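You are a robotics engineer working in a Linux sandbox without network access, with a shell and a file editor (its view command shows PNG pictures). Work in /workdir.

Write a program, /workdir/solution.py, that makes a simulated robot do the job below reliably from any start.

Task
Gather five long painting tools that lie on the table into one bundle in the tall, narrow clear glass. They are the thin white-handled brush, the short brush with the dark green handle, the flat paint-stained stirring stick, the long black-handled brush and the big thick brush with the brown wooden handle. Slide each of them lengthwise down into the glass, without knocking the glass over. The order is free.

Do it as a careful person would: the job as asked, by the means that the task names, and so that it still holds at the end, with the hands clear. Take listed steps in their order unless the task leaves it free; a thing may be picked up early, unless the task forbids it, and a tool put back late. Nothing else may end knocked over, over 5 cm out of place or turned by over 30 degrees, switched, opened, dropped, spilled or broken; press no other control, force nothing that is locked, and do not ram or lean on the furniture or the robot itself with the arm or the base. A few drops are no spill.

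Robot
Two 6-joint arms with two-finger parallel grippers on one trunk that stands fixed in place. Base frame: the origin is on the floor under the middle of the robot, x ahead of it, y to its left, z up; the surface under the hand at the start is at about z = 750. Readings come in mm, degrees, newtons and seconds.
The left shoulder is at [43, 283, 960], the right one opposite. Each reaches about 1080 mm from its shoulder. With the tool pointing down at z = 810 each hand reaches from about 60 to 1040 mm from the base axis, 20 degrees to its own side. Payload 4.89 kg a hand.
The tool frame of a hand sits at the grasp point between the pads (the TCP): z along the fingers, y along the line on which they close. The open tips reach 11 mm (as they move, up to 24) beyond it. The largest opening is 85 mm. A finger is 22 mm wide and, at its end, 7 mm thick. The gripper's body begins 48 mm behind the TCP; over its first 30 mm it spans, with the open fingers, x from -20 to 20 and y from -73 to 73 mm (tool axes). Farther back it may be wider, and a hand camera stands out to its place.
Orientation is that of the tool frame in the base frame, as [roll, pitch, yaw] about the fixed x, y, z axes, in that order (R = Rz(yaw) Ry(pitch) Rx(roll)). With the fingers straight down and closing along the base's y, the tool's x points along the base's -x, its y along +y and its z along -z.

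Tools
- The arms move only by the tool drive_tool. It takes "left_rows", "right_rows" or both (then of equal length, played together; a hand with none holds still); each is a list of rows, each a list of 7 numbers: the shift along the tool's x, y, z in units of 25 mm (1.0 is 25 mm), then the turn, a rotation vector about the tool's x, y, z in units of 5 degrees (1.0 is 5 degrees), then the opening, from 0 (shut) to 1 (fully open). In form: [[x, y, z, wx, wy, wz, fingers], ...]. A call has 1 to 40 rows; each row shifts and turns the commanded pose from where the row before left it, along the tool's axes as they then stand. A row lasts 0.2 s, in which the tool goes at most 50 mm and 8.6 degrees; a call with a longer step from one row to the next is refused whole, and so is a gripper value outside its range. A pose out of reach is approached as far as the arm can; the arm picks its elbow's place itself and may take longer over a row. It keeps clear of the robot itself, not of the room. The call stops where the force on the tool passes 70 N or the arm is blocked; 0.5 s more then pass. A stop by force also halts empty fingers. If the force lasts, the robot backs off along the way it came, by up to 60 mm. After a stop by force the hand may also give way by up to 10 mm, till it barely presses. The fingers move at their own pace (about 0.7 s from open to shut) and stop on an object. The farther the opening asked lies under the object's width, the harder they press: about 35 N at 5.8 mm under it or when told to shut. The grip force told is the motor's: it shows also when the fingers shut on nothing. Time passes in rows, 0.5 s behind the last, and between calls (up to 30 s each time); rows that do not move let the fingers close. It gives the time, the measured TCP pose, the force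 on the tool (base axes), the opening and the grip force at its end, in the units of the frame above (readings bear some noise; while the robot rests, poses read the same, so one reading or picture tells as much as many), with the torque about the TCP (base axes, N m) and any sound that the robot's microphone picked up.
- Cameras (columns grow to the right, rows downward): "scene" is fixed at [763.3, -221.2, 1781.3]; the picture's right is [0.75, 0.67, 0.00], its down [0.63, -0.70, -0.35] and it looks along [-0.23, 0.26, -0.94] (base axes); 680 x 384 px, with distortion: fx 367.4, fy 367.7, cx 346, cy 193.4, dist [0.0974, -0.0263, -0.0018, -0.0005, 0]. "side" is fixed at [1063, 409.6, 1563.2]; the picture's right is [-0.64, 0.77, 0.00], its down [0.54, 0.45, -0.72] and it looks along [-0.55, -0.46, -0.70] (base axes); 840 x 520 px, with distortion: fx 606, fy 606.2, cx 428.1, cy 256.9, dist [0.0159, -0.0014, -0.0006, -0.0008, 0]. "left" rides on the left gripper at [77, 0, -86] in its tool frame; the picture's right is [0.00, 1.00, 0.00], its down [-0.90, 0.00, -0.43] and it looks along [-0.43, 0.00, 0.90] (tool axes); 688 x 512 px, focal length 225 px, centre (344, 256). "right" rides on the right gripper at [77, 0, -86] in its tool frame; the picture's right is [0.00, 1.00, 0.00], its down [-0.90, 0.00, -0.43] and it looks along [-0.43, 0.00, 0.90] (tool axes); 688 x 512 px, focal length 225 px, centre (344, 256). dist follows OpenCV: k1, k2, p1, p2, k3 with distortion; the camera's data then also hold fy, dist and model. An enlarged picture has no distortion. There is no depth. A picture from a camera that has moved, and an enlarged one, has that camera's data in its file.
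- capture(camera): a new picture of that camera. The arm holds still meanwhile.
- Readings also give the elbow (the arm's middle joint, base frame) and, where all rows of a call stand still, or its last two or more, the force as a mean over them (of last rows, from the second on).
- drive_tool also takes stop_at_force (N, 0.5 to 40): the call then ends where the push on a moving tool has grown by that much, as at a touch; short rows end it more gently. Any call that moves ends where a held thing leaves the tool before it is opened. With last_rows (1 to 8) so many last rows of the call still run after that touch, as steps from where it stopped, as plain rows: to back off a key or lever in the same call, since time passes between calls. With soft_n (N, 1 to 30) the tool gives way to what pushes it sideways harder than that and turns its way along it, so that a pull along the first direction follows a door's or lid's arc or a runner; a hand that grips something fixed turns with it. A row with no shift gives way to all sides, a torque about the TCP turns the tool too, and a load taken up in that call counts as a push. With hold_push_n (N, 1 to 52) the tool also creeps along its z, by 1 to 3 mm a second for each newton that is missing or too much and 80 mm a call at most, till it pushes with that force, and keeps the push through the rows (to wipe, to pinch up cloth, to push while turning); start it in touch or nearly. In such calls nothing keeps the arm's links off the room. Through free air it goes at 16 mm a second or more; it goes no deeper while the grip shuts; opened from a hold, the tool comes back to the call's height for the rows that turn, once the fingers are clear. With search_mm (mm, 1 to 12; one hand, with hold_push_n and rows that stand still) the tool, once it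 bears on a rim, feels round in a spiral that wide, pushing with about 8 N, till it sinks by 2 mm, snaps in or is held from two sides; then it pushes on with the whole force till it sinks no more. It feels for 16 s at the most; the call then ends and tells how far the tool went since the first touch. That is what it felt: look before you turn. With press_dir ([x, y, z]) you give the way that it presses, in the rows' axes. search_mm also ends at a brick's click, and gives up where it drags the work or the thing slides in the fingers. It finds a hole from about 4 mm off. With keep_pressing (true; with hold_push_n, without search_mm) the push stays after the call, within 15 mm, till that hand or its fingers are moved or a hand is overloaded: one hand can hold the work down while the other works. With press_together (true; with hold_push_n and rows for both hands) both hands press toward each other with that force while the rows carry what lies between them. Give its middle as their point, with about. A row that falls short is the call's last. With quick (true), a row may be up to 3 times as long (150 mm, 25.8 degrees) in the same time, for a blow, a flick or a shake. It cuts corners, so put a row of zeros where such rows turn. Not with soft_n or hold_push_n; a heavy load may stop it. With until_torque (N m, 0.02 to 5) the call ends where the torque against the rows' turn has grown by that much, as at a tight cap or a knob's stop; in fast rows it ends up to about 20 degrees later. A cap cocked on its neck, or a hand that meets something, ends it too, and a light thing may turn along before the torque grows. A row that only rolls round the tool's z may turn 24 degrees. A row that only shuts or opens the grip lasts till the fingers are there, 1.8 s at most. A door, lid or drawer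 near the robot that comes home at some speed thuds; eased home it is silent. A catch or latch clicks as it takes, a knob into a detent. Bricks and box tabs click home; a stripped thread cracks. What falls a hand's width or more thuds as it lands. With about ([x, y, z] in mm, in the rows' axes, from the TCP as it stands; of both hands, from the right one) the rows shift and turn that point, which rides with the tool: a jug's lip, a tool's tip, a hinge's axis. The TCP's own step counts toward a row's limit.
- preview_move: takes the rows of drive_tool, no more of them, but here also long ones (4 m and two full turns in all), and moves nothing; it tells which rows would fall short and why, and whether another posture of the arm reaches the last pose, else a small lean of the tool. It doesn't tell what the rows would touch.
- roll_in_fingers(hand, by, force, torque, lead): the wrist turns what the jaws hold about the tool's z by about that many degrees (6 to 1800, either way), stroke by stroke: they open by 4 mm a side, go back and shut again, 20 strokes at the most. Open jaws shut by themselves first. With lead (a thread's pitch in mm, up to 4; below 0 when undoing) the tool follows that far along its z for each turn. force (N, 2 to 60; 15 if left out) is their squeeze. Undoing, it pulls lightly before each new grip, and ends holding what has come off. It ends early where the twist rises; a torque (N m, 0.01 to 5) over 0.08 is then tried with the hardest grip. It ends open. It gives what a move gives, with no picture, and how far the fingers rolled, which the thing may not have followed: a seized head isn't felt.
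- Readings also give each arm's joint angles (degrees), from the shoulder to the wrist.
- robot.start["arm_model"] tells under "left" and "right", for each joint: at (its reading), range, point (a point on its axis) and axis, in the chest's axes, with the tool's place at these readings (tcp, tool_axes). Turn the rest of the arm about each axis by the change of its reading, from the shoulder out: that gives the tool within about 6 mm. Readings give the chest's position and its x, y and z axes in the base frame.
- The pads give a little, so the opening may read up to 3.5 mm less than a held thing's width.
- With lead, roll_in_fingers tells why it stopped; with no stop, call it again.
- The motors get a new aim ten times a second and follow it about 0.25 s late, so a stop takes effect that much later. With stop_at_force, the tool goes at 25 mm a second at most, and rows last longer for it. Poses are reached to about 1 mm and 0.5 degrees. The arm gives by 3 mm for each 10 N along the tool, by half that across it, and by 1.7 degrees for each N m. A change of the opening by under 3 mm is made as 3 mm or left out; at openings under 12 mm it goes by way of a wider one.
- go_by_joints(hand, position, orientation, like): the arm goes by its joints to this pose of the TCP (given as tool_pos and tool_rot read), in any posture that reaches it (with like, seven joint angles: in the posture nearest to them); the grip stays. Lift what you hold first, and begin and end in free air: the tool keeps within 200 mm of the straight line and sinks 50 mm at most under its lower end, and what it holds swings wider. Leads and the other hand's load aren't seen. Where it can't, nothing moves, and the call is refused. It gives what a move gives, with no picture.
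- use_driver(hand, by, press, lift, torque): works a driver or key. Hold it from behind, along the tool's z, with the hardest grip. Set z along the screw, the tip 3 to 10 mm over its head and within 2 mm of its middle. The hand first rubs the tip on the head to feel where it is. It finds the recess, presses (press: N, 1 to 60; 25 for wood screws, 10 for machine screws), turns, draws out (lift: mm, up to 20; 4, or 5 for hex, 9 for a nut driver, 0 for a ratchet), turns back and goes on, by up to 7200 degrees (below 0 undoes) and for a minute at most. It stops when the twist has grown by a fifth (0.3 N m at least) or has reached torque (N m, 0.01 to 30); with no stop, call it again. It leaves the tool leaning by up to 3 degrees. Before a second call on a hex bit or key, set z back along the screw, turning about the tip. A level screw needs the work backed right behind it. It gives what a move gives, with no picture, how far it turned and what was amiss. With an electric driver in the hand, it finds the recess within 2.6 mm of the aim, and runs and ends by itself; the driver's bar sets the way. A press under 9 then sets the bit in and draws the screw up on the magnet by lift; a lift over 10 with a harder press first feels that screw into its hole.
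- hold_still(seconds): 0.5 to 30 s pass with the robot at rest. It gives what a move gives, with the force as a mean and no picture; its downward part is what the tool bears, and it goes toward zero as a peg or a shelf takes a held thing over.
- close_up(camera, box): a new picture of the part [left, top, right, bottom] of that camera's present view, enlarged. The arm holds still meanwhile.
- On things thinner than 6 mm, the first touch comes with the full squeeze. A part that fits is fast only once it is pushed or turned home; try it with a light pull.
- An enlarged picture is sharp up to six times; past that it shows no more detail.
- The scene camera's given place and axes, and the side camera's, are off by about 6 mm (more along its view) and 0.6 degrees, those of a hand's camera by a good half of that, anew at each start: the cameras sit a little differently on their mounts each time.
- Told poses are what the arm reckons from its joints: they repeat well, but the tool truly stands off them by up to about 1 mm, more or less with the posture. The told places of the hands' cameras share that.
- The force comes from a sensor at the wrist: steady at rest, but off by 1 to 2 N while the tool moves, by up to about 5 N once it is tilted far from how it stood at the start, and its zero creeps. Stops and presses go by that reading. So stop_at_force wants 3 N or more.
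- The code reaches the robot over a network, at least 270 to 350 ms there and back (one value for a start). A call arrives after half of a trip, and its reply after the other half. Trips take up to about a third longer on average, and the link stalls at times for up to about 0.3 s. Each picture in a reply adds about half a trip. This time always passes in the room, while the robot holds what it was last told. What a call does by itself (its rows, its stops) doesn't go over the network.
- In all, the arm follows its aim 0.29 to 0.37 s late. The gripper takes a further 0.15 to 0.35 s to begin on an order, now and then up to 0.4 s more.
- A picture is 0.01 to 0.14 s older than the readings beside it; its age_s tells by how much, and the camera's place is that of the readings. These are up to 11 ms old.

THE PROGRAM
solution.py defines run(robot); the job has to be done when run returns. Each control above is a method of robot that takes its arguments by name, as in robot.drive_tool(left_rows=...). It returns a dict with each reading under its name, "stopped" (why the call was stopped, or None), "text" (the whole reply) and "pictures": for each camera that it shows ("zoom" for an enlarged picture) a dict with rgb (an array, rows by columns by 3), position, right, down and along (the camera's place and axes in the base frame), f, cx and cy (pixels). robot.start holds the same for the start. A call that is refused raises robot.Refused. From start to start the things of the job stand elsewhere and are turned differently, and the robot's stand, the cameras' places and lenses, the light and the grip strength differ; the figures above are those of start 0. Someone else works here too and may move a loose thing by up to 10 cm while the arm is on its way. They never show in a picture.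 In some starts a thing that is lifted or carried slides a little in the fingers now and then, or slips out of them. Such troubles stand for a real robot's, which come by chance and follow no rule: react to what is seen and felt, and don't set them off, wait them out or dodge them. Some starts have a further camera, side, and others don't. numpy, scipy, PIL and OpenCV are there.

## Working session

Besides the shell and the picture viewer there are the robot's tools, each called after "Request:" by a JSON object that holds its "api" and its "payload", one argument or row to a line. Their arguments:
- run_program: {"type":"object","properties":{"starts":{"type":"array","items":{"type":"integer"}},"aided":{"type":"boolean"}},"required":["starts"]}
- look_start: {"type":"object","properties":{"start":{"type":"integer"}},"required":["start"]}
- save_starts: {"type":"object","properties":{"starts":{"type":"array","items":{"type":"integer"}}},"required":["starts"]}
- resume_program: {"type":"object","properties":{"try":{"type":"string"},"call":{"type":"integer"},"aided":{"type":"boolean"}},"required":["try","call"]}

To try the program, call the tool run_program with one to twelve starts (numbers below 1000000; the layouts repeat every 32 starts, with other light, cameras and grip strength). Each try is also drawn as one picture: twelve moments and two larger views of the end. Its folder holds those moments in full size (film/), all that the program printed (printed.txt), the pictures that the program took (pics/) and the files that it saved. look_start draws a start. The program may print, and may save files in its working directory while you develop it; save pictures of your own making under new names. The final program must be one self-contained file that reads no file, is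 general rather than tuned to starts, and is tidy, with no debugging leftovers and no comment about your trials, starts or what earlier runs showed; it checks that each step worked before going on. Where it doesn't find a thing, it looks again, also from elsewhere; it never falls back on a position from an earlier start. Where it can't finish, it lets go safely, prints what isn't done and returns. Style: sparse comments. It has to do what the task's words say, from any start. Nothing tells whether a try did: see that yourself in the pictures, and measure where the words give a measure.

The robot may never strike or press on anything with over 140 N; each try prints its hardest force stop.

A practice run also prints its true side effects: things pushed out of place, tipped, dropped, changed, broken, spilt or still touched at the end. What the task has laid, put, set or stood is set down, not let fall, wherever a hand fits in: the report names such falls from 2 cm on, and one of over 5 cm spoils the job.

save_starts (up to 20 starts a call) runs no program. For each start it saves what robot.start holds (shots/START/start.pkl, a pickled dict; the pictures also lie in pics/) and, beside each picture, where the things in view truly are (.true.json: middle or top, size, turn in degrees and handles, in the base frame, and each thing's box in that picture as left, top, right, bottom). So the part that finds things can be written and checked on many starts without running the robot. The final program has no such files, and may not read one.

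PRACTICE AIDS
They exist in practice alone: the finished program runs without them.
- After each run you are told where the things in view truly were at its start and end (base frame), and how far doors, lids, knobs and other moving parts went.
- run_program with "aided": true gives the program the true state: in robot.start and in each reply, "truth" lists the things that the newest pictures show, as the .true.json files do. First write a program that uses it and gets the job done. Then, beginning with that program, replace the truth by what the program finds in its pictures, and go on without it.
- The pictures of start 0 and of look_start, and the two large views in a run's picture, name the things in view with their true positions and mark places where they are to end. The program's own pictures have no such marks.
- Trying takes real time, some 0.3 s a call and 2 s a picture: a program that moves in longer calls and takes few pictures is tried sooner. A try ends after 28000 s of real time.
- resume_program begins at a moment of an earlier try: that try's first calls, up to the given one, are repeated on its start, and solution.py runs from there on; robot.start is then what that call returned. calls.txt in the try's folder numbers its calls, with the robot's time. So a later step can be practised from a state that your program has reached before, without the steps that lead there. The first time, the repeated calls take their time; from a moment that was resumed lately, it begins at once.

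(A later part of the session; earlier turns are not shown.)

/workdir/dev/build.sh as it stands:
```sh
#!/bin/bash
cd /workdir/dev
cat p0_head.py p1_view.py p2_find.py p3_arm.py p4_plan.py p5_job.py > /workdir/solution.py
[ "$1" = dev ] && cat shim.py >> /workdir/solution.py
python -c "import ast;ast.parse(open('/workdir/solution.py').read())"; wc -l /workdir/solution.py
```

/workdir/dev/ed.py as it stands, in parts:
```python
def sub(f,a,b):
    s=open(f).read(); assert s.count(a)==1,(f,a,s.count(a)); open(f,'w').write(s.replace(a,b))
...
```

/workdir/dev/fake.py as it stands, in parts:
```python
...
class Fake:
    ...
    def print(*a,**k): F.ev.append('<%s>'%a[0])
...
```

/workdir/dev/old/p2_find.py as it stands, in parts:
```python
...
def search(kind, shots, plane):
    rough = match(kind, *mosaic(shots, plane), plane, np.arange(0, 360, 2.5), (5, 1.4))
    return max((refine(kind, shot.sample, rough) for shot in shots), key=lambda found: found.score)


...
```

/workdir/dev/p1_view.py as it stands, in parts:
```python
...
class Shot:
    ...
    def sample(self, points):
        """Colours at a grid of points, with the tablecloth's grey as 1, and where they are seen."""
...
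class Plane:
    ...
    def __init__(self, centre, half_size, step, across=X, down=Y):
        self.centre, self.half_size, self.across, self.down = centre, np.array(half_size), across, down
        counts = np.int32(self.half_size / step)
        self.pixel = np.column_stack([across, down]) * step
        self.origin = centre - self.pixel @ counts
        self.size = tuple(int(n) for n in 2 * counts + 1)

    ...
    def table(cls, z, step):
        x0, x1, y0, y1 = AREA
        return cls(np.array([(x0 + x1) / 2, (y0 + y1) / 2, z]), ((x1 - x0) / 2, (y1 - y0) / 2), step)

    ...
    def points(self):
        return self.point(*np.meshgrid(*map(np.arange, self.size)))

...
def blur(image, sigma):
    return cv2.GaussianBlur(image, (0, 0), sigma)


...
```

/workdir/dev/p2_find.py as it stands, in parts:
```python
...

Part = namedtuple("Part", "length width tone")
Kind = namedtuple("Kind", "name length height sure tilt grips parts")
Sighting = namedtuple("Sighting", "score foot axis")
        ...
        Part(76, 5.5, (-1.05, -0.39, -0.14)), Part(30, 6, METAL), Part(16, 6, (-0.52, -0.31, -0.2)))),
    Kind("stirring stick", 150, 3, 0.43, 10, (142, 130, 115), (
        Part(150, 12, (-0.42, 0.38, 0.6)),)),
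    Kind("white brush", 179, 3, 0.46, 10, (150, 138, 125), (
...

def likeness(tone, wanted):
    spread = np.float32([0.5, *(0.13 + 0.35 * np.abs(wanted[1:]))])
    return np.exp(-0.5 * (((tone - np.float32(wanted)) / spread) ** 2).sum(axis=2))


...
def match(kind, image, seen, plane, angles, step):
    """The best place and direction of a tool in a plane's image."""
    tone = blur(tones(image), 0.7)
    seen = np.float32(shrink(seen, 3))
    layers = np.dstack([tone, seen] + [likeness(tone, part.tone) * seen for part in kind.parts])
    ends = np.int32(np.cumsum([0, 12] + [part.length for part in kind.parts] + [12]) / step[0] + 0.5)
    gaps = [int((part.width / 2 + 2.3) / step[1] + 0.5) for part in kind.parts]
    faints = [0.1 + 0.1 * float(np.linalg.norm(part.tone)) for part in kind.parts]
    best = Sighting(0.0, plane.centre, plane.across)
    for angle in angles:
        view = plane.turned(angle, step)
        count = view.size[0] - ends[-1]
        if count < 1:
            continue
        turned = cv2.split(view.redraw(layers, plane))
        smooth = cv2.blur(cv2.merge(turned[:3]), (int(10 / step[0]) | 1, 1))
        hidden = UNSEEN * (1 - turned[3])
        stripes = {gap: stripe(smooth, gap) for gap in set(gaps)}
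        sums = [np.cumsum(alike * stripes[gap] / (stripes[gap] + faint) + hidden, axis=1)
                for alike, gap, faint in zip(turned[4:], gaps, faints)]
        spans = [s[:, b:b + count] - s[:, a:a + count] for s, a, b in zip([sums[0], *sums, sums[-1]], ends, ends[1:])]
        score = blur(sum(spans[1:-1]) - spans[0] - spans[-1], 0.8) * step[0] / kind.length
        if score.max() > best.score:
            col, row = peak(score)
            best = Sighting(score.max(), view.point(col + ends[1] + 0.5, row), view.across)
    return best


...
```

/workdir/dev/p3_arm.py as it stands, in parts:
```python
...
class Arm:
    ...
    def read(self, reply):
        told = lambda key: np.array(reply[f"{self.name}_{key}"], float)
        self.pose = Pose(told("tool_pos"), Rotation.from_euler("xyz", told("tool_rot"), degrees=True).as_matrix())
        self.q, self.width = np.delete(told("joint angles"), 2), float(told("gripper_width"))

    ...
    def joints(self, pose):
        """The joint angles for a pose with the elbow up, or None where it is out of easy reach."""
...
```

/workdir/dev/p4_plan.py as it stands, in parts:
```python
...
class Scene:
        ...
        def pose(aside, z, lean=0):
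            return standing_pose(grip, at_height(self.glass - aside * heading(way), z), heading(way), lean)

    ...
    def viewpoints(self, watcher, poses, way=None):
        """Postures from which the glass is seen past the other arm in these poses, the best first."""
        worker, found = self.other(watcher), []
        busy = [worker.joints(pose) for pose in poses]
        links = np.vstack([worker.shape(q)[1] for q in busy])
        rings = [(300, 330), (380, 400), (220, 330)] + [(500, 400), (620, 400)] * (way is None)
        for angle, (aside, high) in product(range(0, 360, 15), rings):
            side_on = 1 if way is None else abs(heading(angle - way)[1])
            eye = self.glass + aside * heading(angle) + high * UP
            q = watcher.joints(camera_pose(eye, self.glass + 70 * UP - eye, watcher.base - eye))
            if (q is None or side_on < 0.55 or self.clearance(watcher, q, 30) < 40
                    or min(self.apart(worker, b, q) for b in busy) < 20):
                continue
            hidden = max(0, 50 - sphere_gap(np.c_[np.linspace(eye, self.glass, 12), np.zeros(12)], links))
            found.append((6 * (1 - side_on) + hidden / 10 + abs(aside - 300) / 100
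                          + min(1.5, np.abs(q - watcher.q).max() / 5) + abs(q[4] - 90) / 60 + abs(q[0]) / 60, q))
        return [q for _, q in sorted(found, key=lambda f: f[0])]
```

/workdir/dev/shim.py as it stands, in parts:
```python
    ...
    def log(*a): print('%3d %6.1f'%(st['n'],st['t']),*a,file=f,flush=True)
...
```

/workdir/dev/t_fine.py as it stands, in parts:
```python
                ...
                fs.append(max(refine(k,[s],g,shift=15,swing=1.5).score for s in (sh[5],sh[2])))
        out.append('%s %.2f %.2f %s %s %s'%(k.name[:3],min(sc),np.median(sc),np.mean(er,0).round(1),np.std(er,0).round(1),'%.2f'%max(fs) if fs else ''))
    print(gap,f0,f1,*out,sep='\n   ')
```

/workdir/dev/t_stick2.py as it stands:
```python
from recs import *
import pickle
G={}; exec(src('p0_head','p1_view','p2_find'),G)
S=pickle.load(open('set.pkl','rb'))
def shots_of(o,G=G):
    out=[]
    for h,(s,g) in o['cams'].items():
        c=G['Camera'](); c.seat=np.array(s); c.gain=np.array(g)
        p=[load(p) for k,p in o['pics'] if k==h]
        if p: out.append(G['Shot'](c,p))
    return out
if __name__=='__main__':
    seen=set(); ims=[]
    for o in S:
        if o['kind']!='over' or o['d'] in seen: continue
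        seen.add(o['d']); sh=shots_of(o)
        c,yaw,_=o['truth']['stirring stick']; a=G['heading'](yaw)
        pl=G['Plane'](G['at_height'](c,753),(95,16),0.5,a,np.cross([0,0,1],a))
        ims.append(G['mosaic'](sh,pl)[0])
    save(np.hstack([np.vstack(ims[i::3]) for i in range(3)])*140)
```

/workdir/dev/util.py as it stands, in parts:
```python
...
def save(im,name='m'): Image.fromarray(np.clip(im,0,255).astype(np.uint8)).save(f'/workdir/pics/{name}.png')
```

View /workdir/pics/m.png

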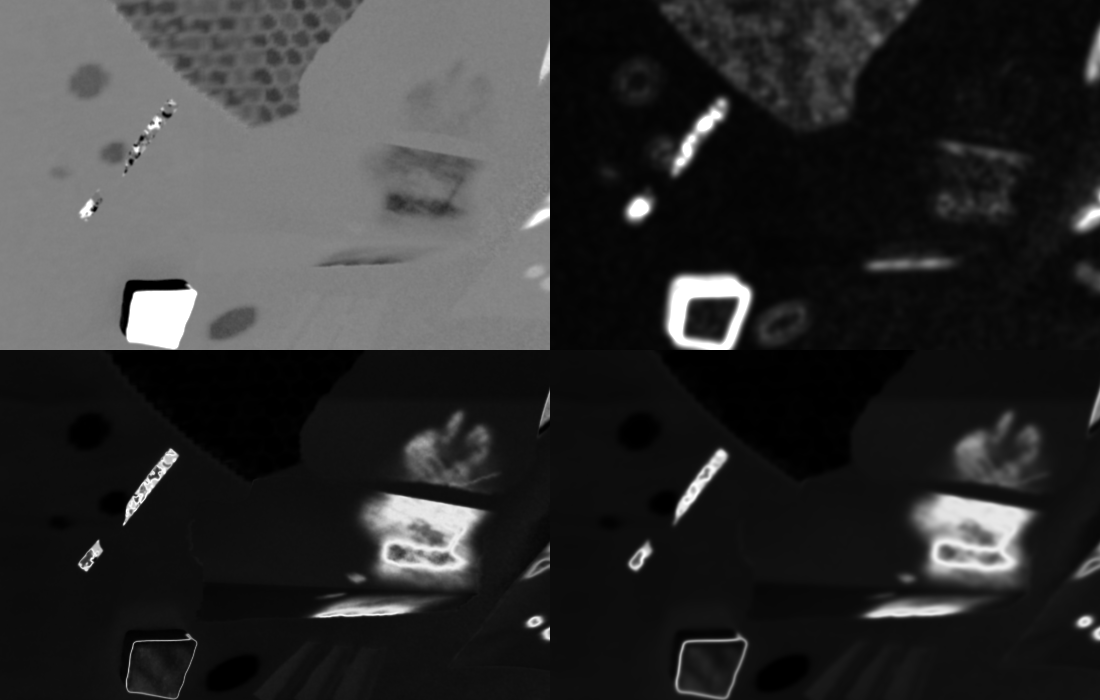

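```bash
cd /workdir/dev && cat ed.py && cp p2_find.py old/p2_find_c5.py && cp p5_job.py old/p5_job_c5.py && python - <<'EOF'
s=open('p2_find.py').read()
s=s.replace('''Part = namedtuple("Part", "length width tone")''','''Part = namedtuple("Part", "length width tone mottled", defaults=[False])''')
s=s.replace('''Part(150, 12, (-0.42, 0.38, 0.6)),''','''Part(150, 12, (-0.42, 0.38, 0.6), mottled=True),''')
s=s.replace('''def likeness(tone, wanted):
    spread = np.float32([0.5, *(0.13 + 0.35 * np.abs(wanted[1:]))])
    return np.exp(-0.5 * (((tone - np.float32(wanted)) / spread) ** 2).sum(axis=2))
''','''def mottling(tone, sigma):
    """From 0 to 1, how much the hue changes between red and yellow from spot to spot."""
    hue = tone[..., 1] - 0.63 * tone[..., 2]
    return np.minimum(blur(np.abs(hue - blur(hue, sigma)), sigma) / MOT, 1) ** 2


def likeness(part, tone, plane):
    spread = np.float32([0.5, *(0.13 + 0.35 * np.abs(part.tone[1:]))])
    alike = np.exp(-0.5 * (((tone - np.float32(part.tone)) / spread) ** 2).sum(axis=2))
    return alike * mottling(tone, SIG / plane.step) if part.mottled and MOT else alike
MOT,SIG=0.06,3
''')
s=s.replace("likeness(tone, part.tone) * seen","likeness(part, tone, plane) * seen")
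open('p2_find.py','w').write(s)
s=open('p1_view.py').read()
s=s.replace('''        self.centre, self.half_size, self.across, self.down = centre, np.array(half_size), across, down
''','''        self.centre, self.half_size, self.step = centre, np.array(half_size), step
        self.across, self.down = across, down
''')
open('p1_view.py','w').write(s)
EOF
cat > t_stick4.py <<'EOF'
from t_stick2 import *
kind=G['KINDS'][1]; Sighting=G['Sighting']
variants=[(0,3),(.05,3),(.06,3),(.06,4),(.08,4)]
def true_of(o,kind):
    c,yaw,tilt=o['truth'][kind.name]
    if c[2]>765: return None
    a=G['heading'](yaw); return Sighting(1,G['at_height'](c,753)-a*kind.length/2,a)
cnt={}
for o in S:
    if o['kind']!='over': continue
    cnt[o['d']]=cnt.get(o['d'],0)+1
    if cnt[o['d']]>(5 if '863' in o['d'] else 1): continue
    sh=shots_of(o); t=true_of(o,kind)
    pl=G['Plane'].table(753,1); im,seen=G['mosaic'](sh,pl)
    if t:
        a,b=np.int32(G['at_height'](t.foot,0)[:2]-pl.origin[:2]),np.int32((t.foot+t.axis*150)[:2]-pl.origin[:2])
        im=cv2.line(im.copy(),a.tolist(),b.tolist(),(1,1,1),22)
    row=[]
    for v in variants:
        G['MOT'],G['SIG']=v
        tr=max(G['refine'](kind,s,t).score for s in sh) if t else 0
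        if v in (variants[0],variants[3]):
            r=G['match'](kind,im,seen,pl,np.arange(0,180,2.5),(5,1.4)); ph=max(G['refine'](kind,s,r).score for s in sh)
            row.append('%.2f/%.2f(%.2f %d,%d)'%(tr,ph,r.score,*(r.foot+r.axis*75)[:2]))
        else: row.append('%.2f'%tr)
    print(os.path.basename(o['d']),*row,flush=True)
EOF
time python t_stick4.py
```

```text
def sub(f,a,b):
    s=open(f).read(); assert s.count(a)==1,(f,a,s.count(a)); open(f,'w').write(s.replace(a,b))
def between(f,a,b,new):
    s=open(f).read(); i=s.index(a); j=s.index(b,i) if b else len(s); open(f,'w').write(s[:i]+new+s[j:])
012_start103 0.48/0.37(0.35 378,-230) 0.46 0.43 0.45/0.18(0.19 1051,72) 0.39
012_start108 0.58/0.38(0.37 379,-180) 0.55 0.51 0.55/0.23(0.22 669,-394) 0.47
012_start87 0.60/0.40(0.37 328,-197) 0.56 0.51 0.55/0.23(0.22 598,-388) 0.46
012_start88 0.60/0.39(0.37 376,-130) 0.54 0.48 0.54/0.18(0.19 1063,88) 0.44
016_start130 0.59/0.38(0.36 378,-148) 0.56 0.52 0.56/0.18(0.19 1055,73) 0.48
016_start163 0.59/0.39(0.37 378,-180) 0.56 0.52 0.55/0.20(0.20 1085,101) 0.46
016_start197 0.58/0.39(0.37 378,-130) 0.55 0.51 0.55/0.18(0.19 1053,62) 0.47
016_start230 0.60/0.40(0.38 326,-250) 0.57 0.53 0.56/0.18(0.19 1056,63) 0.49
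016_start264 0.58/0.38(0.35 377,-250) 0.56 0.53 0.55/0.18(0.19 1059,69) 0.48
016_start297 0.59/0.37(0.35 379,-247) 0.54 0.48 0.54/0.20(0.19 1080,34) 0.43
017_start330 0.57/0.38(0.35 378,-229) 0.56 0.52 0.55/0.18(0.19 1061,77) 0.49
017_start363 0.59/0.40(0.37 327,-230) 0.57 0.54 0.57/0.18(0.19 1059,72) 0.50
017_start398 0.59/0.39(0.36 327,-226) 0.56 0.53 0.56/0.18(0.19 1061,98) 0.49
017_start431 0.60/0.38(0.36 374,-130) 0.55 0.50 0.54/0.18(0.19 1103,-245) 0.44
017_start464 0.59/0.39(0.36 326,-141) 0.57 0.52 0.55/0.18(0.19 1055,39) 0.48
017_start497 0.57/0.40(0.38 326,-180) 0.56 0.52 0.55/0.24(0.22 597,-390) 0.48
017_start531 0.52/0.39(0.36 375,-129) 0.51 0.50 0.51/0.18(0.19 1058,93) 0.47
017_start564 0.60/0.38(0.37 426,-181) 0.56 0.51 0.56/0.20(0.20 619,-408) 0.47
019_start608 0.58/0.38(0.37 376,-181) 0.55 0.51 0.54/0.25(0.22 645,-387) 0.46
019_start629 0.59/0.38(0.36 379,-201) 0.56 0.52 0.55/0.24(0.22 664,-395) 0.47
019_start662 0.56/0.39(0.37 376,-180) 0.54 0.52 0.54/0.24(0.22 659,-394) 0.48
019_start697 0.61/0.37(0.34 428,-249) 0.54 0.49 0.54/0.18(0.19 1058,88) 0.43
019_start730 0.59/0.40(0.37 329,-147) 0.55 0.51 0.55/0.18(0.19 1064,57) 0.47
019_start764 0.60/0.38(0.36 377,-180) 0.55 0.50 0.55/0.22(0.22 675,-397) 0.46
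019_start797 0.61/0.37(0.36 429,-151) 0.54 0.48 0.54/0.18(0.19 1062,77) 0.44
019_start830 0.58/0.38(0.35 380,-201) 0.56 0.52 0.55/0.24(0.22 668,-397) 0.48
019_start863 0.43/0.38(0.36 379,-201) 0.42 0.40 0.41/0.24(0.22 639,-388) 0.38
019_start863 0.43/0.38(0.36 379,-197) 0.42 0.40 0.41/0.25(0.23 644,-389) 0.38
019_start863 0.43/0.38(0.36 379,-199) 0.42 0.40 0.41/0.25(0.22 644,-389) 0.38
019_start863 0.40/0.36(0.35 379,-201) 0.39 0.37 0.38/0.20(0.20 917,66) 0.35
019_start863 0.43/0.39(0.36 380,-208) 0.42 0.40 0.41/0.18(0.19 1145,347) 0.37
real	6m42.352s
user	5m2.614s
sys	0m10.597s
```

```bash
cd /workdir/dev && cat > t_stick5.py <<'EOF'
from t_stick2 import *
kind=G['KINDS'][1]; Sighting=G['Sighting']
variants=[(0,3),(.04,4),(.05,4),(.06,4)]
res={}
for o in S:
    if o['kind']=='over' or 'stirring' not in o['line']: continue
    l=o['line']; m=re.search(r'stick (\S+) c=\[(.*?)\] az (\S+) el (\S+)',l)
    if not m: continue
    c=np.array(m[2].split(),float); az,el=float(m[3]),float(m[4])
    a=G['heading'](az)*np.cos(np.radians(el))+np.array([0,0,np.sin(np.radians(el))])
    t=Sighting(1,c-75*a,a); sh=shots_of(o)[0]
    tag='HELD' if 'HELD' in l else 'STAND' if 'STANDING' in l else 'again'
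    n=np.array([0,0,1.])
    if tag!='again':
        n=sh.pose()[0]-c; n-=a*(n@a); n/=np.linalg.norm(n)
    row=[]
    for v in variants:
        G['MOT'],G['SIG']=v
        row.append(G['refine'](kind,sh,t,n).score)
    res.setdefault(tag,[]).append([float(m[1])]+row+[np.linalg.norm(c-o['truth'][kind.name][0])])
for k,v in res.items():
    v=np.array(v); print(k,len(v)); print(v[np.argsort(v[:,3])][:12]); print(np.percentile(v,[50,100],axis=0))
EOF
time python t_stick5.py
```

```text
again 39
[[  0.35   0.33   0.23   0.18   0.18 266.68]
 [  0.36   0.34   0.23   0.19   0.18 268.66]
 [  0.36   0.34   0.25   0.21   0.18 276.28]
 [  0.36   0.34   0.25   0.21   0.18 276.19]
 [  0.43   0.42   0.42   0.42   0.41   1.71]
 [  0.46   0.42   0.42   0.42   0.42   4.02]
 [  0.43   0.43   0.43   0.42   0.42   1.47]
 [  0.48   0.48   0.48   0.48   0.48   2.08]
 [  0.48   0.49   0.49   0.49   0.48   2.17]
 [  0.51   0.51   0.51   0.5    0.5    2.26]
 [  0.51   0.51   0.51   0.51   0.51   2.95]
 [  0.51   0.51   0.51   0.51   0.51   2.01]]
[[  0.52   0.52   0.52   0.52   0.52   2.01]
 [  0.56   0.56   0.56   0.56   0.56 276.28]]
HELD 80
[[0.43 0.46 0.32 0.25 0.2  3.77]
 [0.44 0.47 0.33 0.26 0.21 2.29]
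 [0.44 0.4  0.29 0.26 0.23 2.99]
 [0.44 0.46 0.33 0.27 0.22 5.41]
 [0.42 0.41 0.34 0.27 0.21 3.47]
 [0.45 0.45 0.35 0.27 0.21 2.72]
 [0.46 0.45 0.36 0.28 0.22 3.9 ]
 [0.45 0.45 0.36 0.29 0.22 3.56]
 [0.43 0.46 0.36 0.29 0.23 4.88]
 [0.46 0.47 0.38 0.29 0.23 4.51]
 [0.43 0.42 0.35 0.29 0.23 2.55]
 [0.43 0.42 0.36 0.31 0.25 1.63]]
[[ 0.47  0.49  0.46  0.43  0.37  4.51]
 [ 0.55  0.6   0.58  0.53  0.5  17.73]]
STAND 27
[[ 0.37  0.37  0.31  0.27  0.22  2.08]
 [ 0.43  0.44  0.35  0.28  0.22  6.66]
 [ 0.43  0.43  0.35  0.31  0.25  4.19]
 [ 0.42  0.42  0.38  0.32  0.25 11.9 ]
 [ 0.4   0.41  0.38  0.34  0.28  9.14]
 [ 0.47  0.47  0.42  0.36  0.3   4.19]
 [ 0.42  0.42  0.41  0.37  0.3   2.62]
 [ 0.5   0.51  0.45  0.37  0.3   4.94]
 [ 0.49  0.5   0.45  0.38  0.3   6.19]
 [ 0.47  0.47  0.44  0.39  0.33 13.1 ]
 [ 0.45  0.45  0.42  0.39  0.35  6.86]
 [ 0.46  0.47  0.44  0.39  0.33  8.05]]
[[ 0.47  0.48  0.45  0.4   0.35  8.05]
 [ 0.54  0.54  0.54  0.53  0.49 21.69]]
real	0m53.980s
user	0m44.708s
sys	0m0.492s
```

```bash
cd /workdir/dev && python - <<'EOF'
from ed import *
sub('p2_find.py','''    return alike * mottling(tone, SIG / plane.step) if part.mottled and MOT else alike
MOT,SIG=0.06,3
''','''    face_on = not plane.pixel[2].any()
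    return alike * mottling(tone, 4 / plane.step) if part.mottled and face_on else alike
''')
sub('p2_find.py','sigma) / MOT, 1)','sigma) / 0.055, 1)')
sub('p2_find.py','Kind("stirring stick", 150, 3, 0.43,','Kind("stirring stick", 150, 3, 0.33,')
EOF
cat > t_low.py <<'EOF'
import glob,re,ast,numpy as np,os
TN={'green brush':'green brush','stirring stick':'stirring stick','white brush':'white brush','art brush':'black brush','big wooden brush':'big wooden brush'}
R={}
for f in sorted(sum((glob.glob(f'/workdir/runs/{p}*/log.txt') for p in ('012','016','017','019')),[])):
    st={}
    for l in open(f):
        m=re.search(r'TRUE (.*?) (\[.*?\]) yaw',l)
        if m and m[1] in TN: st[TN[m[1]]]=np.array(ast.literal_eval(m[2]))
        m=re.search(r'(\d+) +\S+ (find_lying|look_again) (.*?) (0\.\d\d) c=\[(.*?)\]',l)
        if m:
            c=np.array(m[5].split(),float); ok=np.linalg.norm(c-st[m[3]])<15
            R.setdefault((m[3],m[2],ok),[]).append((float(m[4]),f.split('/')[-2][4:],m[1],c[:2].round().astype(int).tolist(), '' if ok else st[m[3]].round().astype(int).tolist()))
for k in sorted(R):
    v=sorted(R[k],reverse=not k[2]); print(k,len(v),'median',v[len(v)//2][0])
    seen=set(); n=0
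    for x in v:
        if x[1] in seen: continue
        seen.add(x[1]); print('     ',*x); n+=1
        if n>3: break
EOF
python t_low.py
```

```text
('big wooden brush', 'find_lying', np.False_) 11 median 0.24
      0.27 start297 200 [937, 468] [808, 73, 884]
      0.27 start264 150 [941, 467] [592, 220, 885]
      0.25 start863 387 [856, -390] [736, 194, 885]
      0.25 start103 162 [637, 545] [581, -120, 886]
('big wooden brush', 'find_lying', np.True_) 97 median 0.59
      0.38 start629 189 [508, 402] 
      0.4 start797 191 [900, 93] 
      0.42 start88 200 [540, 110] 
      0.51 start564 18 [885, -14] 
('big wooden brush', 'look_again', np.True_) 34 median 0.49
      0.38 start629 189 [508, 402] 
      0.4 start464 214 [638, 128] 
      0.4 start797 191 [900, 93] 
      0.43 start398 148 [732, -116] 
('black brush', 'find_lying', np.False_) 3 median 0.25
      0.26 start398 142 [982, 569] [529, 72, 871]
      0.25 start230 129 [983, 568] [575, -54, 871]
      0.23 start830 130 [881, 296] [733, 281, 871]
('black brush', 'find_lying', np.True_) 84 median 0.66
      0.54 start297 18 [519, 133] 
      0.55 start264 18 [498, 58] 
      0.58 start564 18 [636, -17] 
      0.59 start497 133 [559, 77] 
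('black brush', 'look_again', np.True_) 29 median 0.57
      0.49 start87 129 [278, 337] 
      0.5 start264 100 [497, 58] 
      0.5 start564 103 [636, -15] 
      0.51 start88 154 [342, 300] 
('green brush', 'find_lying', np.False_) 17 median 0.29
      0.32 start103 53 [1057, 525] [579, -123, 823]
      0.31 start797 116 [803, -131] [578, 103, 824]
      0.3 start88 52 [751, -131] [626, 47, 824]
      0.3 start730 51 [702, -131] [785, 184, 824]
('green brush', 'find_lying', np.True_) 32 median 0.55
      0.52 start564 18 [771, -204] 
      0.52 start697 18 [770, -252] 
      0.53 start197 18 [722, -154] 
      0.53 start464 18 [669, -152] 
('green brush', 'look_again', np.True_) 33 median 0.43
      0.39 start363 24 [670, -252] 
      0.39 start87 24 [670, -202] 
      0.4 start497 24 [669, -203] 
      0.4 start608 24 [720, -201] 
('stirring stick', 'find_lying', np.False_) 9 median 0.38
      0.38 start863 89 [378, -186] [479, 41, 752]
      0.38 start264 72 [378, -260] [591, 220, 837]
('stirring stick', 'find_lying', np.True_) 74 median 0.58
      0.4 start863 165 [479, 39] 
      0.46 start87 80 [479, 386] 
      0.48 start103 18 [544, 30] 
      0.52 start531 18 [678, 110] 
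('stirring stick', 'look_again', np.False_) 1 median 0.33
      0.33 start863 240 [378, -170] [479, 41, 752]
('stirring stick', 'look_again', np.True_) 35 median 0.52
      0.43 start103 60 [543, 30] 
      0.43 start863 293 [478, 40] 
      0.46 start87 80 [479, 386] 
      0.48 start531 58 [680, 111] 
('white brush', 'find_lying', np.False_) 3 median 0.3
      0.33 start230 97 [343, -289] [568, -46, 850]
      0.3 start764 108 [397, -197] [803, 107, 849]
      0.29 start497 133 [344, -210] [469, 249, 849]
('white brush', 'find_lying', np.True_) 81 median 0.73
      0.65 start531 98 [803, 65] 
      0.7 start87 18 [681, -175] 
      0.71 start230 18 [680, -228] 
      0.71 start398 18 [681, -225] 
('white brush', 'look_again', np.True_) 31 median 0.7
      0.57 start531 104 [802, 66] 
      0.66 start103 86 [730, -226] 
      0.66 start230 69 [680, -228] 
      0.67 start130 131 [689, 117] 
```

```bash
cd /workdir/dev && cat > t_w.py <<'EOF'
from t_stick2 import *
kind=G['KINDS'][4]; Sighting=G['Sighting']; ims=[]
for o in S:
    if o['kind']=='held': continue
    c,yaw,tilt=o['truth'][kind.name]
    if c[2]>765 or (o['kind']=='again' and 'big' not in o['line']): continue
    a=G['heading'](yaw); t=Sighting(1,G['at_height'](c,756)-a*kind.length/2,a)
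    if o['kind']=='over' and not any(k in o['d'] for k in ('629','797','start88','464','564')): continue
    sh=shots_of(o)
    best=max(((G['refine'](kind,s,u).score,i,j) for i,s in enumerate(sh) for j,u in enumerate((t,Sighting(1,t.foot+a*247,-a)))))
    a=a*(1-2*best[2])
    pl=G['Plane'](G['at_height'](c,756),(145,18),0.5,a,np.cross([0,0,1],a))
    im=np.clip(sh[best[1]].sample(pl.points())[0]*140,0,255).astype(np.uint8).copy()
    cv2.putText(im,'%.2f %s %s'%(best[0],o['kind'],o['d'][-6:]),(2,12),0,.45,(255,255,0))
    ims.append((best[0],im))
ims.sort(key=lambda x:x[0]); ims=[i for _,i in ims]; ims=ims[:14]+ims[-6:]
save(np.hstack([np.vstack(ims[:10]),np.vstack(ims[10:])]))
EOF
python t_w.py
```

```text
(no output)
```

View /workdir/pics/m.png

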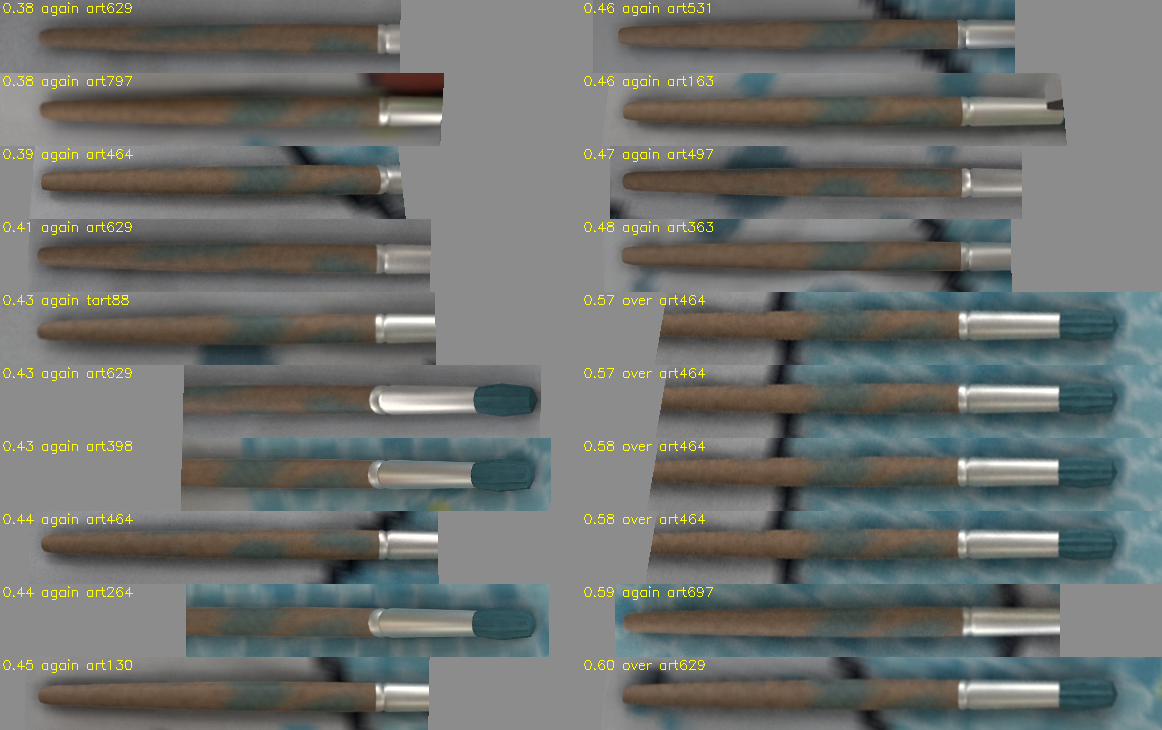

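```bash
cd /workdir/dev && python - <<'EOF'
from ed import *
sub('p4_plan.py','''        busy = [worker.joints(pose) for pose in poses]
''','''        busy = [q for q in map(worker.joints, poses) if q is not None] or [worker.q]
''')
EOF
./build.sh dev; awk 'length>120' p?_*.py; cat ff.sh; sed -n 1,60p fake.py
```

```text
1197 /workdir/solution.py
export OMP_NUM_THREADS=1 OPENBLAS_NUM_THREADS=1
m=$1; shift
printf '%s\n' "$@" | xargs -P 2 -I{} sh -c "timeout 280 python fake.py $m {} || echo {} TIMEOUT" | cut -c1-700
"""Kinematic stand-in for the robot: tests planning and the job's logic with perfect eyes."""
from data import *
import pickle
cv2.setNumThreads(1)
exec(src('p0_head','p1_view','p2_find','p3_arm','p4_plan','p5_job'))
KN=dict(zip([k.name for k in KINDS],['green brush','stirring stick','white brush','art brush','big wooden brush']))
LOG=[]
class Fake:
    Refused=KeyError
    def __init__(s,n,noisy):
        s.rng=np.random.default_rng(n); s.noisy=noisy
        s.start=pickle.load(open(f'/workdir/shots/{n%32}/start.pkl','rb')); T=truth(n)
        s.arms={h:Arm(h,s.start) for h in('left','right')}
        for a in s.arms.values(): a.limits=np.array([(-170,170),(-95,112),(2,164),(-66,273),(-170,170),(-175,175)]); a.cmd=a.pose
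        o=np.array(T['green brush']['centre'][:2])-[720,-203]; s.o=o
        s.B=np.array([(930,275),(960,140),(990,5),(1020,-130)])+o
        s.glass=at_height(T['tall glass']['centre'],RIM); s.ly={}; s.inside={}; s.t=0; s.ev=[]; s.zmax=0; s.pics=0; s.near={}
        for k in KINDS:
            t=T[KN[k.name]]; b=heading(t['yaw']); s.ly[k]=Sighting(1,np.array(t['centre'])-b*k.length/2,b)
    def bottles(s,P): return np.maximum(cdist(P[:,:2],s.B).min(1)-42,0)
    def free(s,k,c,r):
        for _ in range(200):
            b=heading(s.rng.uniform(0,360)); v=Sighting(1,at_height(c+s.rng.uniform(0,r)*heading(s.rng.uniform(0,360)),TABLE+k.height)-b*k.length/2,b); P=axis_points(k,v,60)
            if np.hypot(*(P-s.glass)[:,:2].T).min()>40 and s.bottles(P).min()>8 and all(cdist(P,axis_points(j,w,60)).min()>12 for j,w in s.ly.items() if j is not k): return v
            r+=1
    def drive_tool(s,stop_at_force=None,**k):
        (key,rows),=k.items(); a=s.arms[key[:-5]]; stopped=None; assert 1<=len(rows)<=40
        for r in rows:
            r=np.array(r); assert np.linalg.norm(r[:3])*25<50 and np.linalg.norm(r[3:6])*5<8.6 and 0<=r[6]<=1
            a.cmd=Pose(a.cmd.p+a.cmd.R@r[:3]*25,a.cmd.R@turn(r[3:6],5)); a.pose=a.cmd
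            s.t+=max(.2,np.linalg.norm(r[:3]) if stop_at_force else 0)
            q=a.joints(a.pose)
            if q is None or np.abs(q-a.q).max()>40: s.ev.append('IK!%s'%(q if q is None else np.int32(q-a.q)))
            if q is not None: a.q=q
            H=a.pose.p+hand_points(round(a.width))@a.pose.R.T
            if H[:,2].min()<TABLE-.3:
                a.pose=shifted(a.pose,UP*(TABLE-.3-H[:,2].min()))
                if stop_at_force: stopped='force'; a.cmd=a.pose; break
            off=np.hypot(*(H-s.glass)[:,:2].T)
            if ((H[:,2]<RIM)&(abs(off-30)<2)).any(): s.ev.append('GLASS!')
            if ((H[:,2]<BOTTLE_TOP)&(s.bottles(H)<=0)).any(): s.ev.append('BOTTLE!')
            Lk=a.shape(a.q)[1][8:]; A=np.vstack([Lk,np.c_[H,0*H[:,0]]])
            for nm,(cx,cy,cr,ch) in dict(cup=(850,-400,45,110),mug=(990,-370,55,110),tape=(830,470,55,30),blue=(1020,440,45,120),sponge=(335,17,55,32),glue=(950,570,30,200)).items():
                g=(np.hypot(np.maximum(np.hypot(A[:,0]-cx-s.o[0],A[:,1]-cy-s.o[1])-cr,0),np.maximum(A[:,2]-TABLE-ch,0))-A[:,3]).min()
                if g<25: s.near[nm]=min(s.near.get(nm,99),int(g))
            if r[6]==0 and a.width>16:
                a.width=0; tip=a.pose.p+a.pose.R[:,2]*20
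                for j,v in list(s.ly.items()):
                    if cdist([tip],axis_points(j,v,99)).min()<9: a.grip=grip_of(j,s.ly.pop(j),a.pose); a.width=j.parts[min(1,len(j.parts)-1)].width; break
            elif r[6]>0:
                a.width=r[6]*85
                if a.grip:
                    v=held_at(a.grip,a.pose); j=a.grip.kind; a.grip=None
                    if j is KINDS[1] and v.axis[2]<-.5: v=Sighting(1,v.foot+150*v.axis,-v.axis)
                    if v.axis[2]>.5: s.inside[j]=v; s.ev.append('%s:%s f%d'%(j.name[:3],a.name[0],v.foot[2]-764))
                    else: s.ly[j]=v; s.ev.append('laid '+j.name[:3])
            if a.grip:
                v=held_at(a.grip,a.pose); s.zmax=max(s.zmax,v.foot[2]); c=v.foot+v.axis*a.grip.kind.length/2; LOG.append((KINDS.index(a.grip.kind),*(c-np.r_[s.o,0]),v.foot[2],np.hypot(np.maximum(np.hypot(*(a.pose.p-s.glass)[:2])-32,0),max(a.pose.p[2]-RIM,0)),bool(stop_at_force)))
                if s.noisy and v.foot[2]>920 and s.rng.random()<.006:
                    j=a.grip.kind; a.grip=None; a.width=0; s.ly[j]=s.free(j,v.foot,120); s.ev.append('slip '+j.name[:3]); stopped='left'; break
```

Request:
{"api": "run_program", "payload": {
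  "starts": [895,135,904,913]
}}

```text
start 895: the program ran to its end; ended at 523 s after 156 calls; force stops 0; side effects: none; picture: runs/020_start895/film.png
truly, at the start (base frame, mm): white brush middle [730.0, -176.0, 753.0], turned -21.0 degrees; tall glass middle [729.0, 193.0, 825.0], turned 159.0 degrees; green brush middle [720.0, -203.0, 753.0], turned -13.0 degrees; stirring stick middle [479.0, 41.0, 752.0], turned -38.0 degrees; art brush middle [347.0, 356.0, 755.0], turned 36.0 degrees; big wooden brush middle [774.0, -74.0, 756.0], turned -158.0 degrees; orange paint pump middle [944.0, 275.0, 988.0], slid to -0.0 (shut 0.0, open 13.0); folded kitchen paper middle [438.0, -174.0, 762.0], its own corners [[478.0, -328.0, 751.0], [502.0, -54.0, 750.0], [364.0, -23.0, 750.0], [377.0, -289.0, 750.0]], 100% lying open
truly, at the end (base frame, mm): white brush middle [741.0, 185.0, 851.0], turned 0.0 degrees; tall glass middle [729.0, 193.0, 825.0], turned 159.0 degrees; green brush middle [737.0, 203.0, 824.0], turned 60.0 degrees; stirring stick middle [740.0, 194.0, 837.0], turned 27.0 degrees; art brush middle [743.0, 191.0, 874.0], turned 1.0 degrees; big wooden brush middle [738.0, 207.0, 884.0], turned 32.0 degrees; foam paint roller middle [330.0, -627.0, 815.0], turned 92.0 degrees
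truly, parts that move: orange paint pump slides from 0 (shut) to 13 (open) mm: -0 at the start, -0 to -0 on the way, -0 at the end; green paint pump slides from 0 (shut) to 13 (open) mm: -0 at the start, -0 to -0 on the way, -0 at the end; yellow paint pump slides from 0 (shut) to 13 (open) mm: -0 at the start, -0 to -0 on the way, -0 at the end; red paint pump slides from 0 (shut) to 13 (open) mm: -0 at the start, -0 to -0 on the way, -0 at the end
All five tools stand in the glass.

start 135: the program ran to its end; ended at 619 s after 181 calls; force stops 0; side effects: none; picture: runs/020_start135/film.png
truly, at the start (base frame, mm): white brush middle [730.0, -226.0, 753.0], turned -21.0 degrees; tall glass middle [572.0, -129.0, 825.0], turned 173.0 degrees; green brush middle [720.0, -253.0, 753.0], turned -13.0 degrees; stirring stick middle [544.0, 30.0, 752.0], turned -121.0 degrees; art brush middle [378.0, 105.0, 755.0], turned -48.0 degrees; big wooden brush middle [734.0, -6.0, 756.0], turned 85.0 degrees; used kitchen paper middle [609.0, -326.0, 751.0], its own corners [[498.0, -387.0, 750.0], [704.0, -445.0, 750.0], [719.0, -245.0, 758.0], [531.0, -178.0, 750.0]], 100% lying open; orange paint pump middle [944.0, 225.0, 988.0], slid to -0.0 (shut 0.0, open 13.0); folded kitchen paper middle [438.0, -224.0, 762.0], its own corners [[478.0, -378.0, 751.0], [502.0, -104.0, 750.0], [364.0, -73.0, 750.0], [377.0, -339.0, 750.0]], 100% lying open
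truly, at the end (base frame, mm): white brush middle [579.0, -129.0, 851.0], turned 18.0 degrees; tall glass middle [572.0, -129.0, 825.0], turned 173.0 degrees; green brush middle [579.0, -122.0, 823.0], turned 44.0 degrees; stirring stick middle [579.0, -128.0, 837.0], turned -161.0 degrees; art brush middle [584.0, -137.0, 871.0], turned 2.0 degrees; big wooden brush middle [574.0, -128.0, 886.0], turned -2.0 degrees
truly, parts that move: orange paint pump slides from 0 (shut) to 13 (open) mm: -0 at the start, -0 to -0 on the way, -0 at the end; green paint pump slides from 0 (shut) to 13 (open) mm: -0 at the start, -0 to -0 on the way, -0 at the end; yellow paint pump slides from 0 (shut) to 13 (open) mm: -0 at the start, -0 to -0 on the way, -0 at the end; red paint pump slides from 0 (shut) to 13 (open) mm: -0 at the start, -0 to -0 on the way, -0 at the end
Trying again: the white brush slipped out of the fingers.
All five tools stand in the glass.

start 904: the program ran to its end; ended at 831 s after 242 calls; force stops 0; side effects: none; picture: runs/020_start904/film.png
truly, at the start (base frame, mm): white brush middle [730.0, -226.0, 753.0], turned -21.0 degrees; tall glass middle [583.0, 220.0, 825.0], turned -72.0 degrees; green brush middle [720.0, -253.0, 753.0], turned -13.0 degrees; stirring stick middle [320.0, 69.0, 752.0], turned 6.0 degrees; art brush middle [498.0, 58.0, 755.0], turned 125.0 degrees; big wooden brush middle [722.0, -93.0, 756.0], turned -164.0 degrees; sponge with red paint middle [335.0, -33.0, 765.0]
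truly, at the end (base frame, mm): white brush middle [596.0, 218.0, 851.0], turned 13.0 degrees; tall glass middle [583.0, 220.0, 825.0], turned -72.0 degrees; green brush middle [595.0, 225.0, 824.0], turned 48.0 degrees; stirring stick middle [592.0, 225.0, 838.0], turned 34.0 degrees; art brush middle [588.0, 234.0, 871.0], turned 35.0 degrees; big wooden brush middle [594.0, 224.0, 884.0], turned 27.0 degrees
truly, parts that move: orange paint pump slides from 0 (shut) to 13 (open) mm: -0 at the start, -0 to -0 on the way, -0 at the end; green paint pump slides from 0 (shut) to 13 (open) mm: -0 at the start, -0 to -0 on the way, -0 at the end; yellow paint pump slides from 0 (shut) to 13 (open) mm: -0 at the start, -0 to -0 on the way, -0 at the end; red paint pump slides from 0 (shut) to 13 (open) mm: -0 at the start, -0 to -0 on the way, -0 at the end
Trying again: the green brush slipped out of the fingers.
Trying again: the green brush slipped out of the fingers.
Trying again: the big wooden brush slipped out of the fingers.
All five tools stand in the glass.

start 913: the program ran to its end; ended at 481 s after 141 calls; force stops 0; side effects: none; picture: runs/020_start913/film.png
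truly, at the start (base frame, mm): white brush middle [680.0, -176.0, 753.0], turned -21.0 degrees; tall glass middle [459.0, 252.0, 825.0], turned -120.0 degrees; green brush middle [670.0, -203.0, 753.0], turned -13.0 degrees; stirring stick middle [665.0, 141.0, 752.0], turned -174.0 degrees; art brush middle [559.0, 77.0, 755.0], turned 99.0 degrees; big wooden brush middle [744.0, -82.0, 756.0], turned 1.0 degrees; used kitchen paper middle [558.0, -277.0, 751.0], its own corners [[448.0, -338.0, 750.0], [653.0, -395.0, 750.0], [669.0, -195.0, 758.0], [481.0, -128.0, 750.0]], 100% lying open; folded kitchen paper middle [388.0, -174.0, 762.0], its own corners [[428.0, -328.0, 751.0], [452.0, -54.0, 750.0], [314.0, -23.0, 750.0], [327.0, -289.0, 750.0]], 100% lying open; orange paint pump middle [894.0, 275.0, 988.0], slid to -0.0 (shut 0.0, open 13.0); pleated white paper middle [267.0, -157.0, 756.0], its own corners [[291.0, -218.0, 750.0], [299.0, -130.0, 750.0], [245.0, -78.0, 750.0], [238.0, -196.0, 752.0]], 87% lying open; green paint pump middle [924.0, 140.0, 988.0], slid to -0.0 (shut 0.0, open 13.0)
truly, at the end (base frame, mm): white brush middle [469.0, 251.0, 851.0], turned 19.0 degrees; tall glass middle [459.0, 252.0, 825.0], turned -120.0 degrees; green brush middle [469.0, 258.0, 824.0], turned 40.0 degrees; stirring stick middle [469.0, 255.0, 838.0], turned 31.0 degrees; art brush middle [462.0, 267.0, 871.0], turned 37.0 degrees; big wooden brush middle [467.0, 255.0, 885.0], turned 29.0 degrees; painted paper cushion middle [479.0, -617.0, 785.0]
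truly, parts that move: orange paint pump slides from 0 (shut) to 13 (open) mm: -0 at the start, -0 to -0 on the way, -0 at the end; green paint pump slides from 0 (shut) to 13 (open) mm: -0 at the start, -0 to -0 on the way, -0 at the end; yellow paint pump slides from 0 (shut) to 13 (open) mm: -0 at the start, -0 to -0 on the way, -0 at the end; red paint pump slides from 0 (shut) to 13 (open) mm: -0 at the start, -0 to -0 on the way, -0 at the end
All five tools stand in the glass.
```

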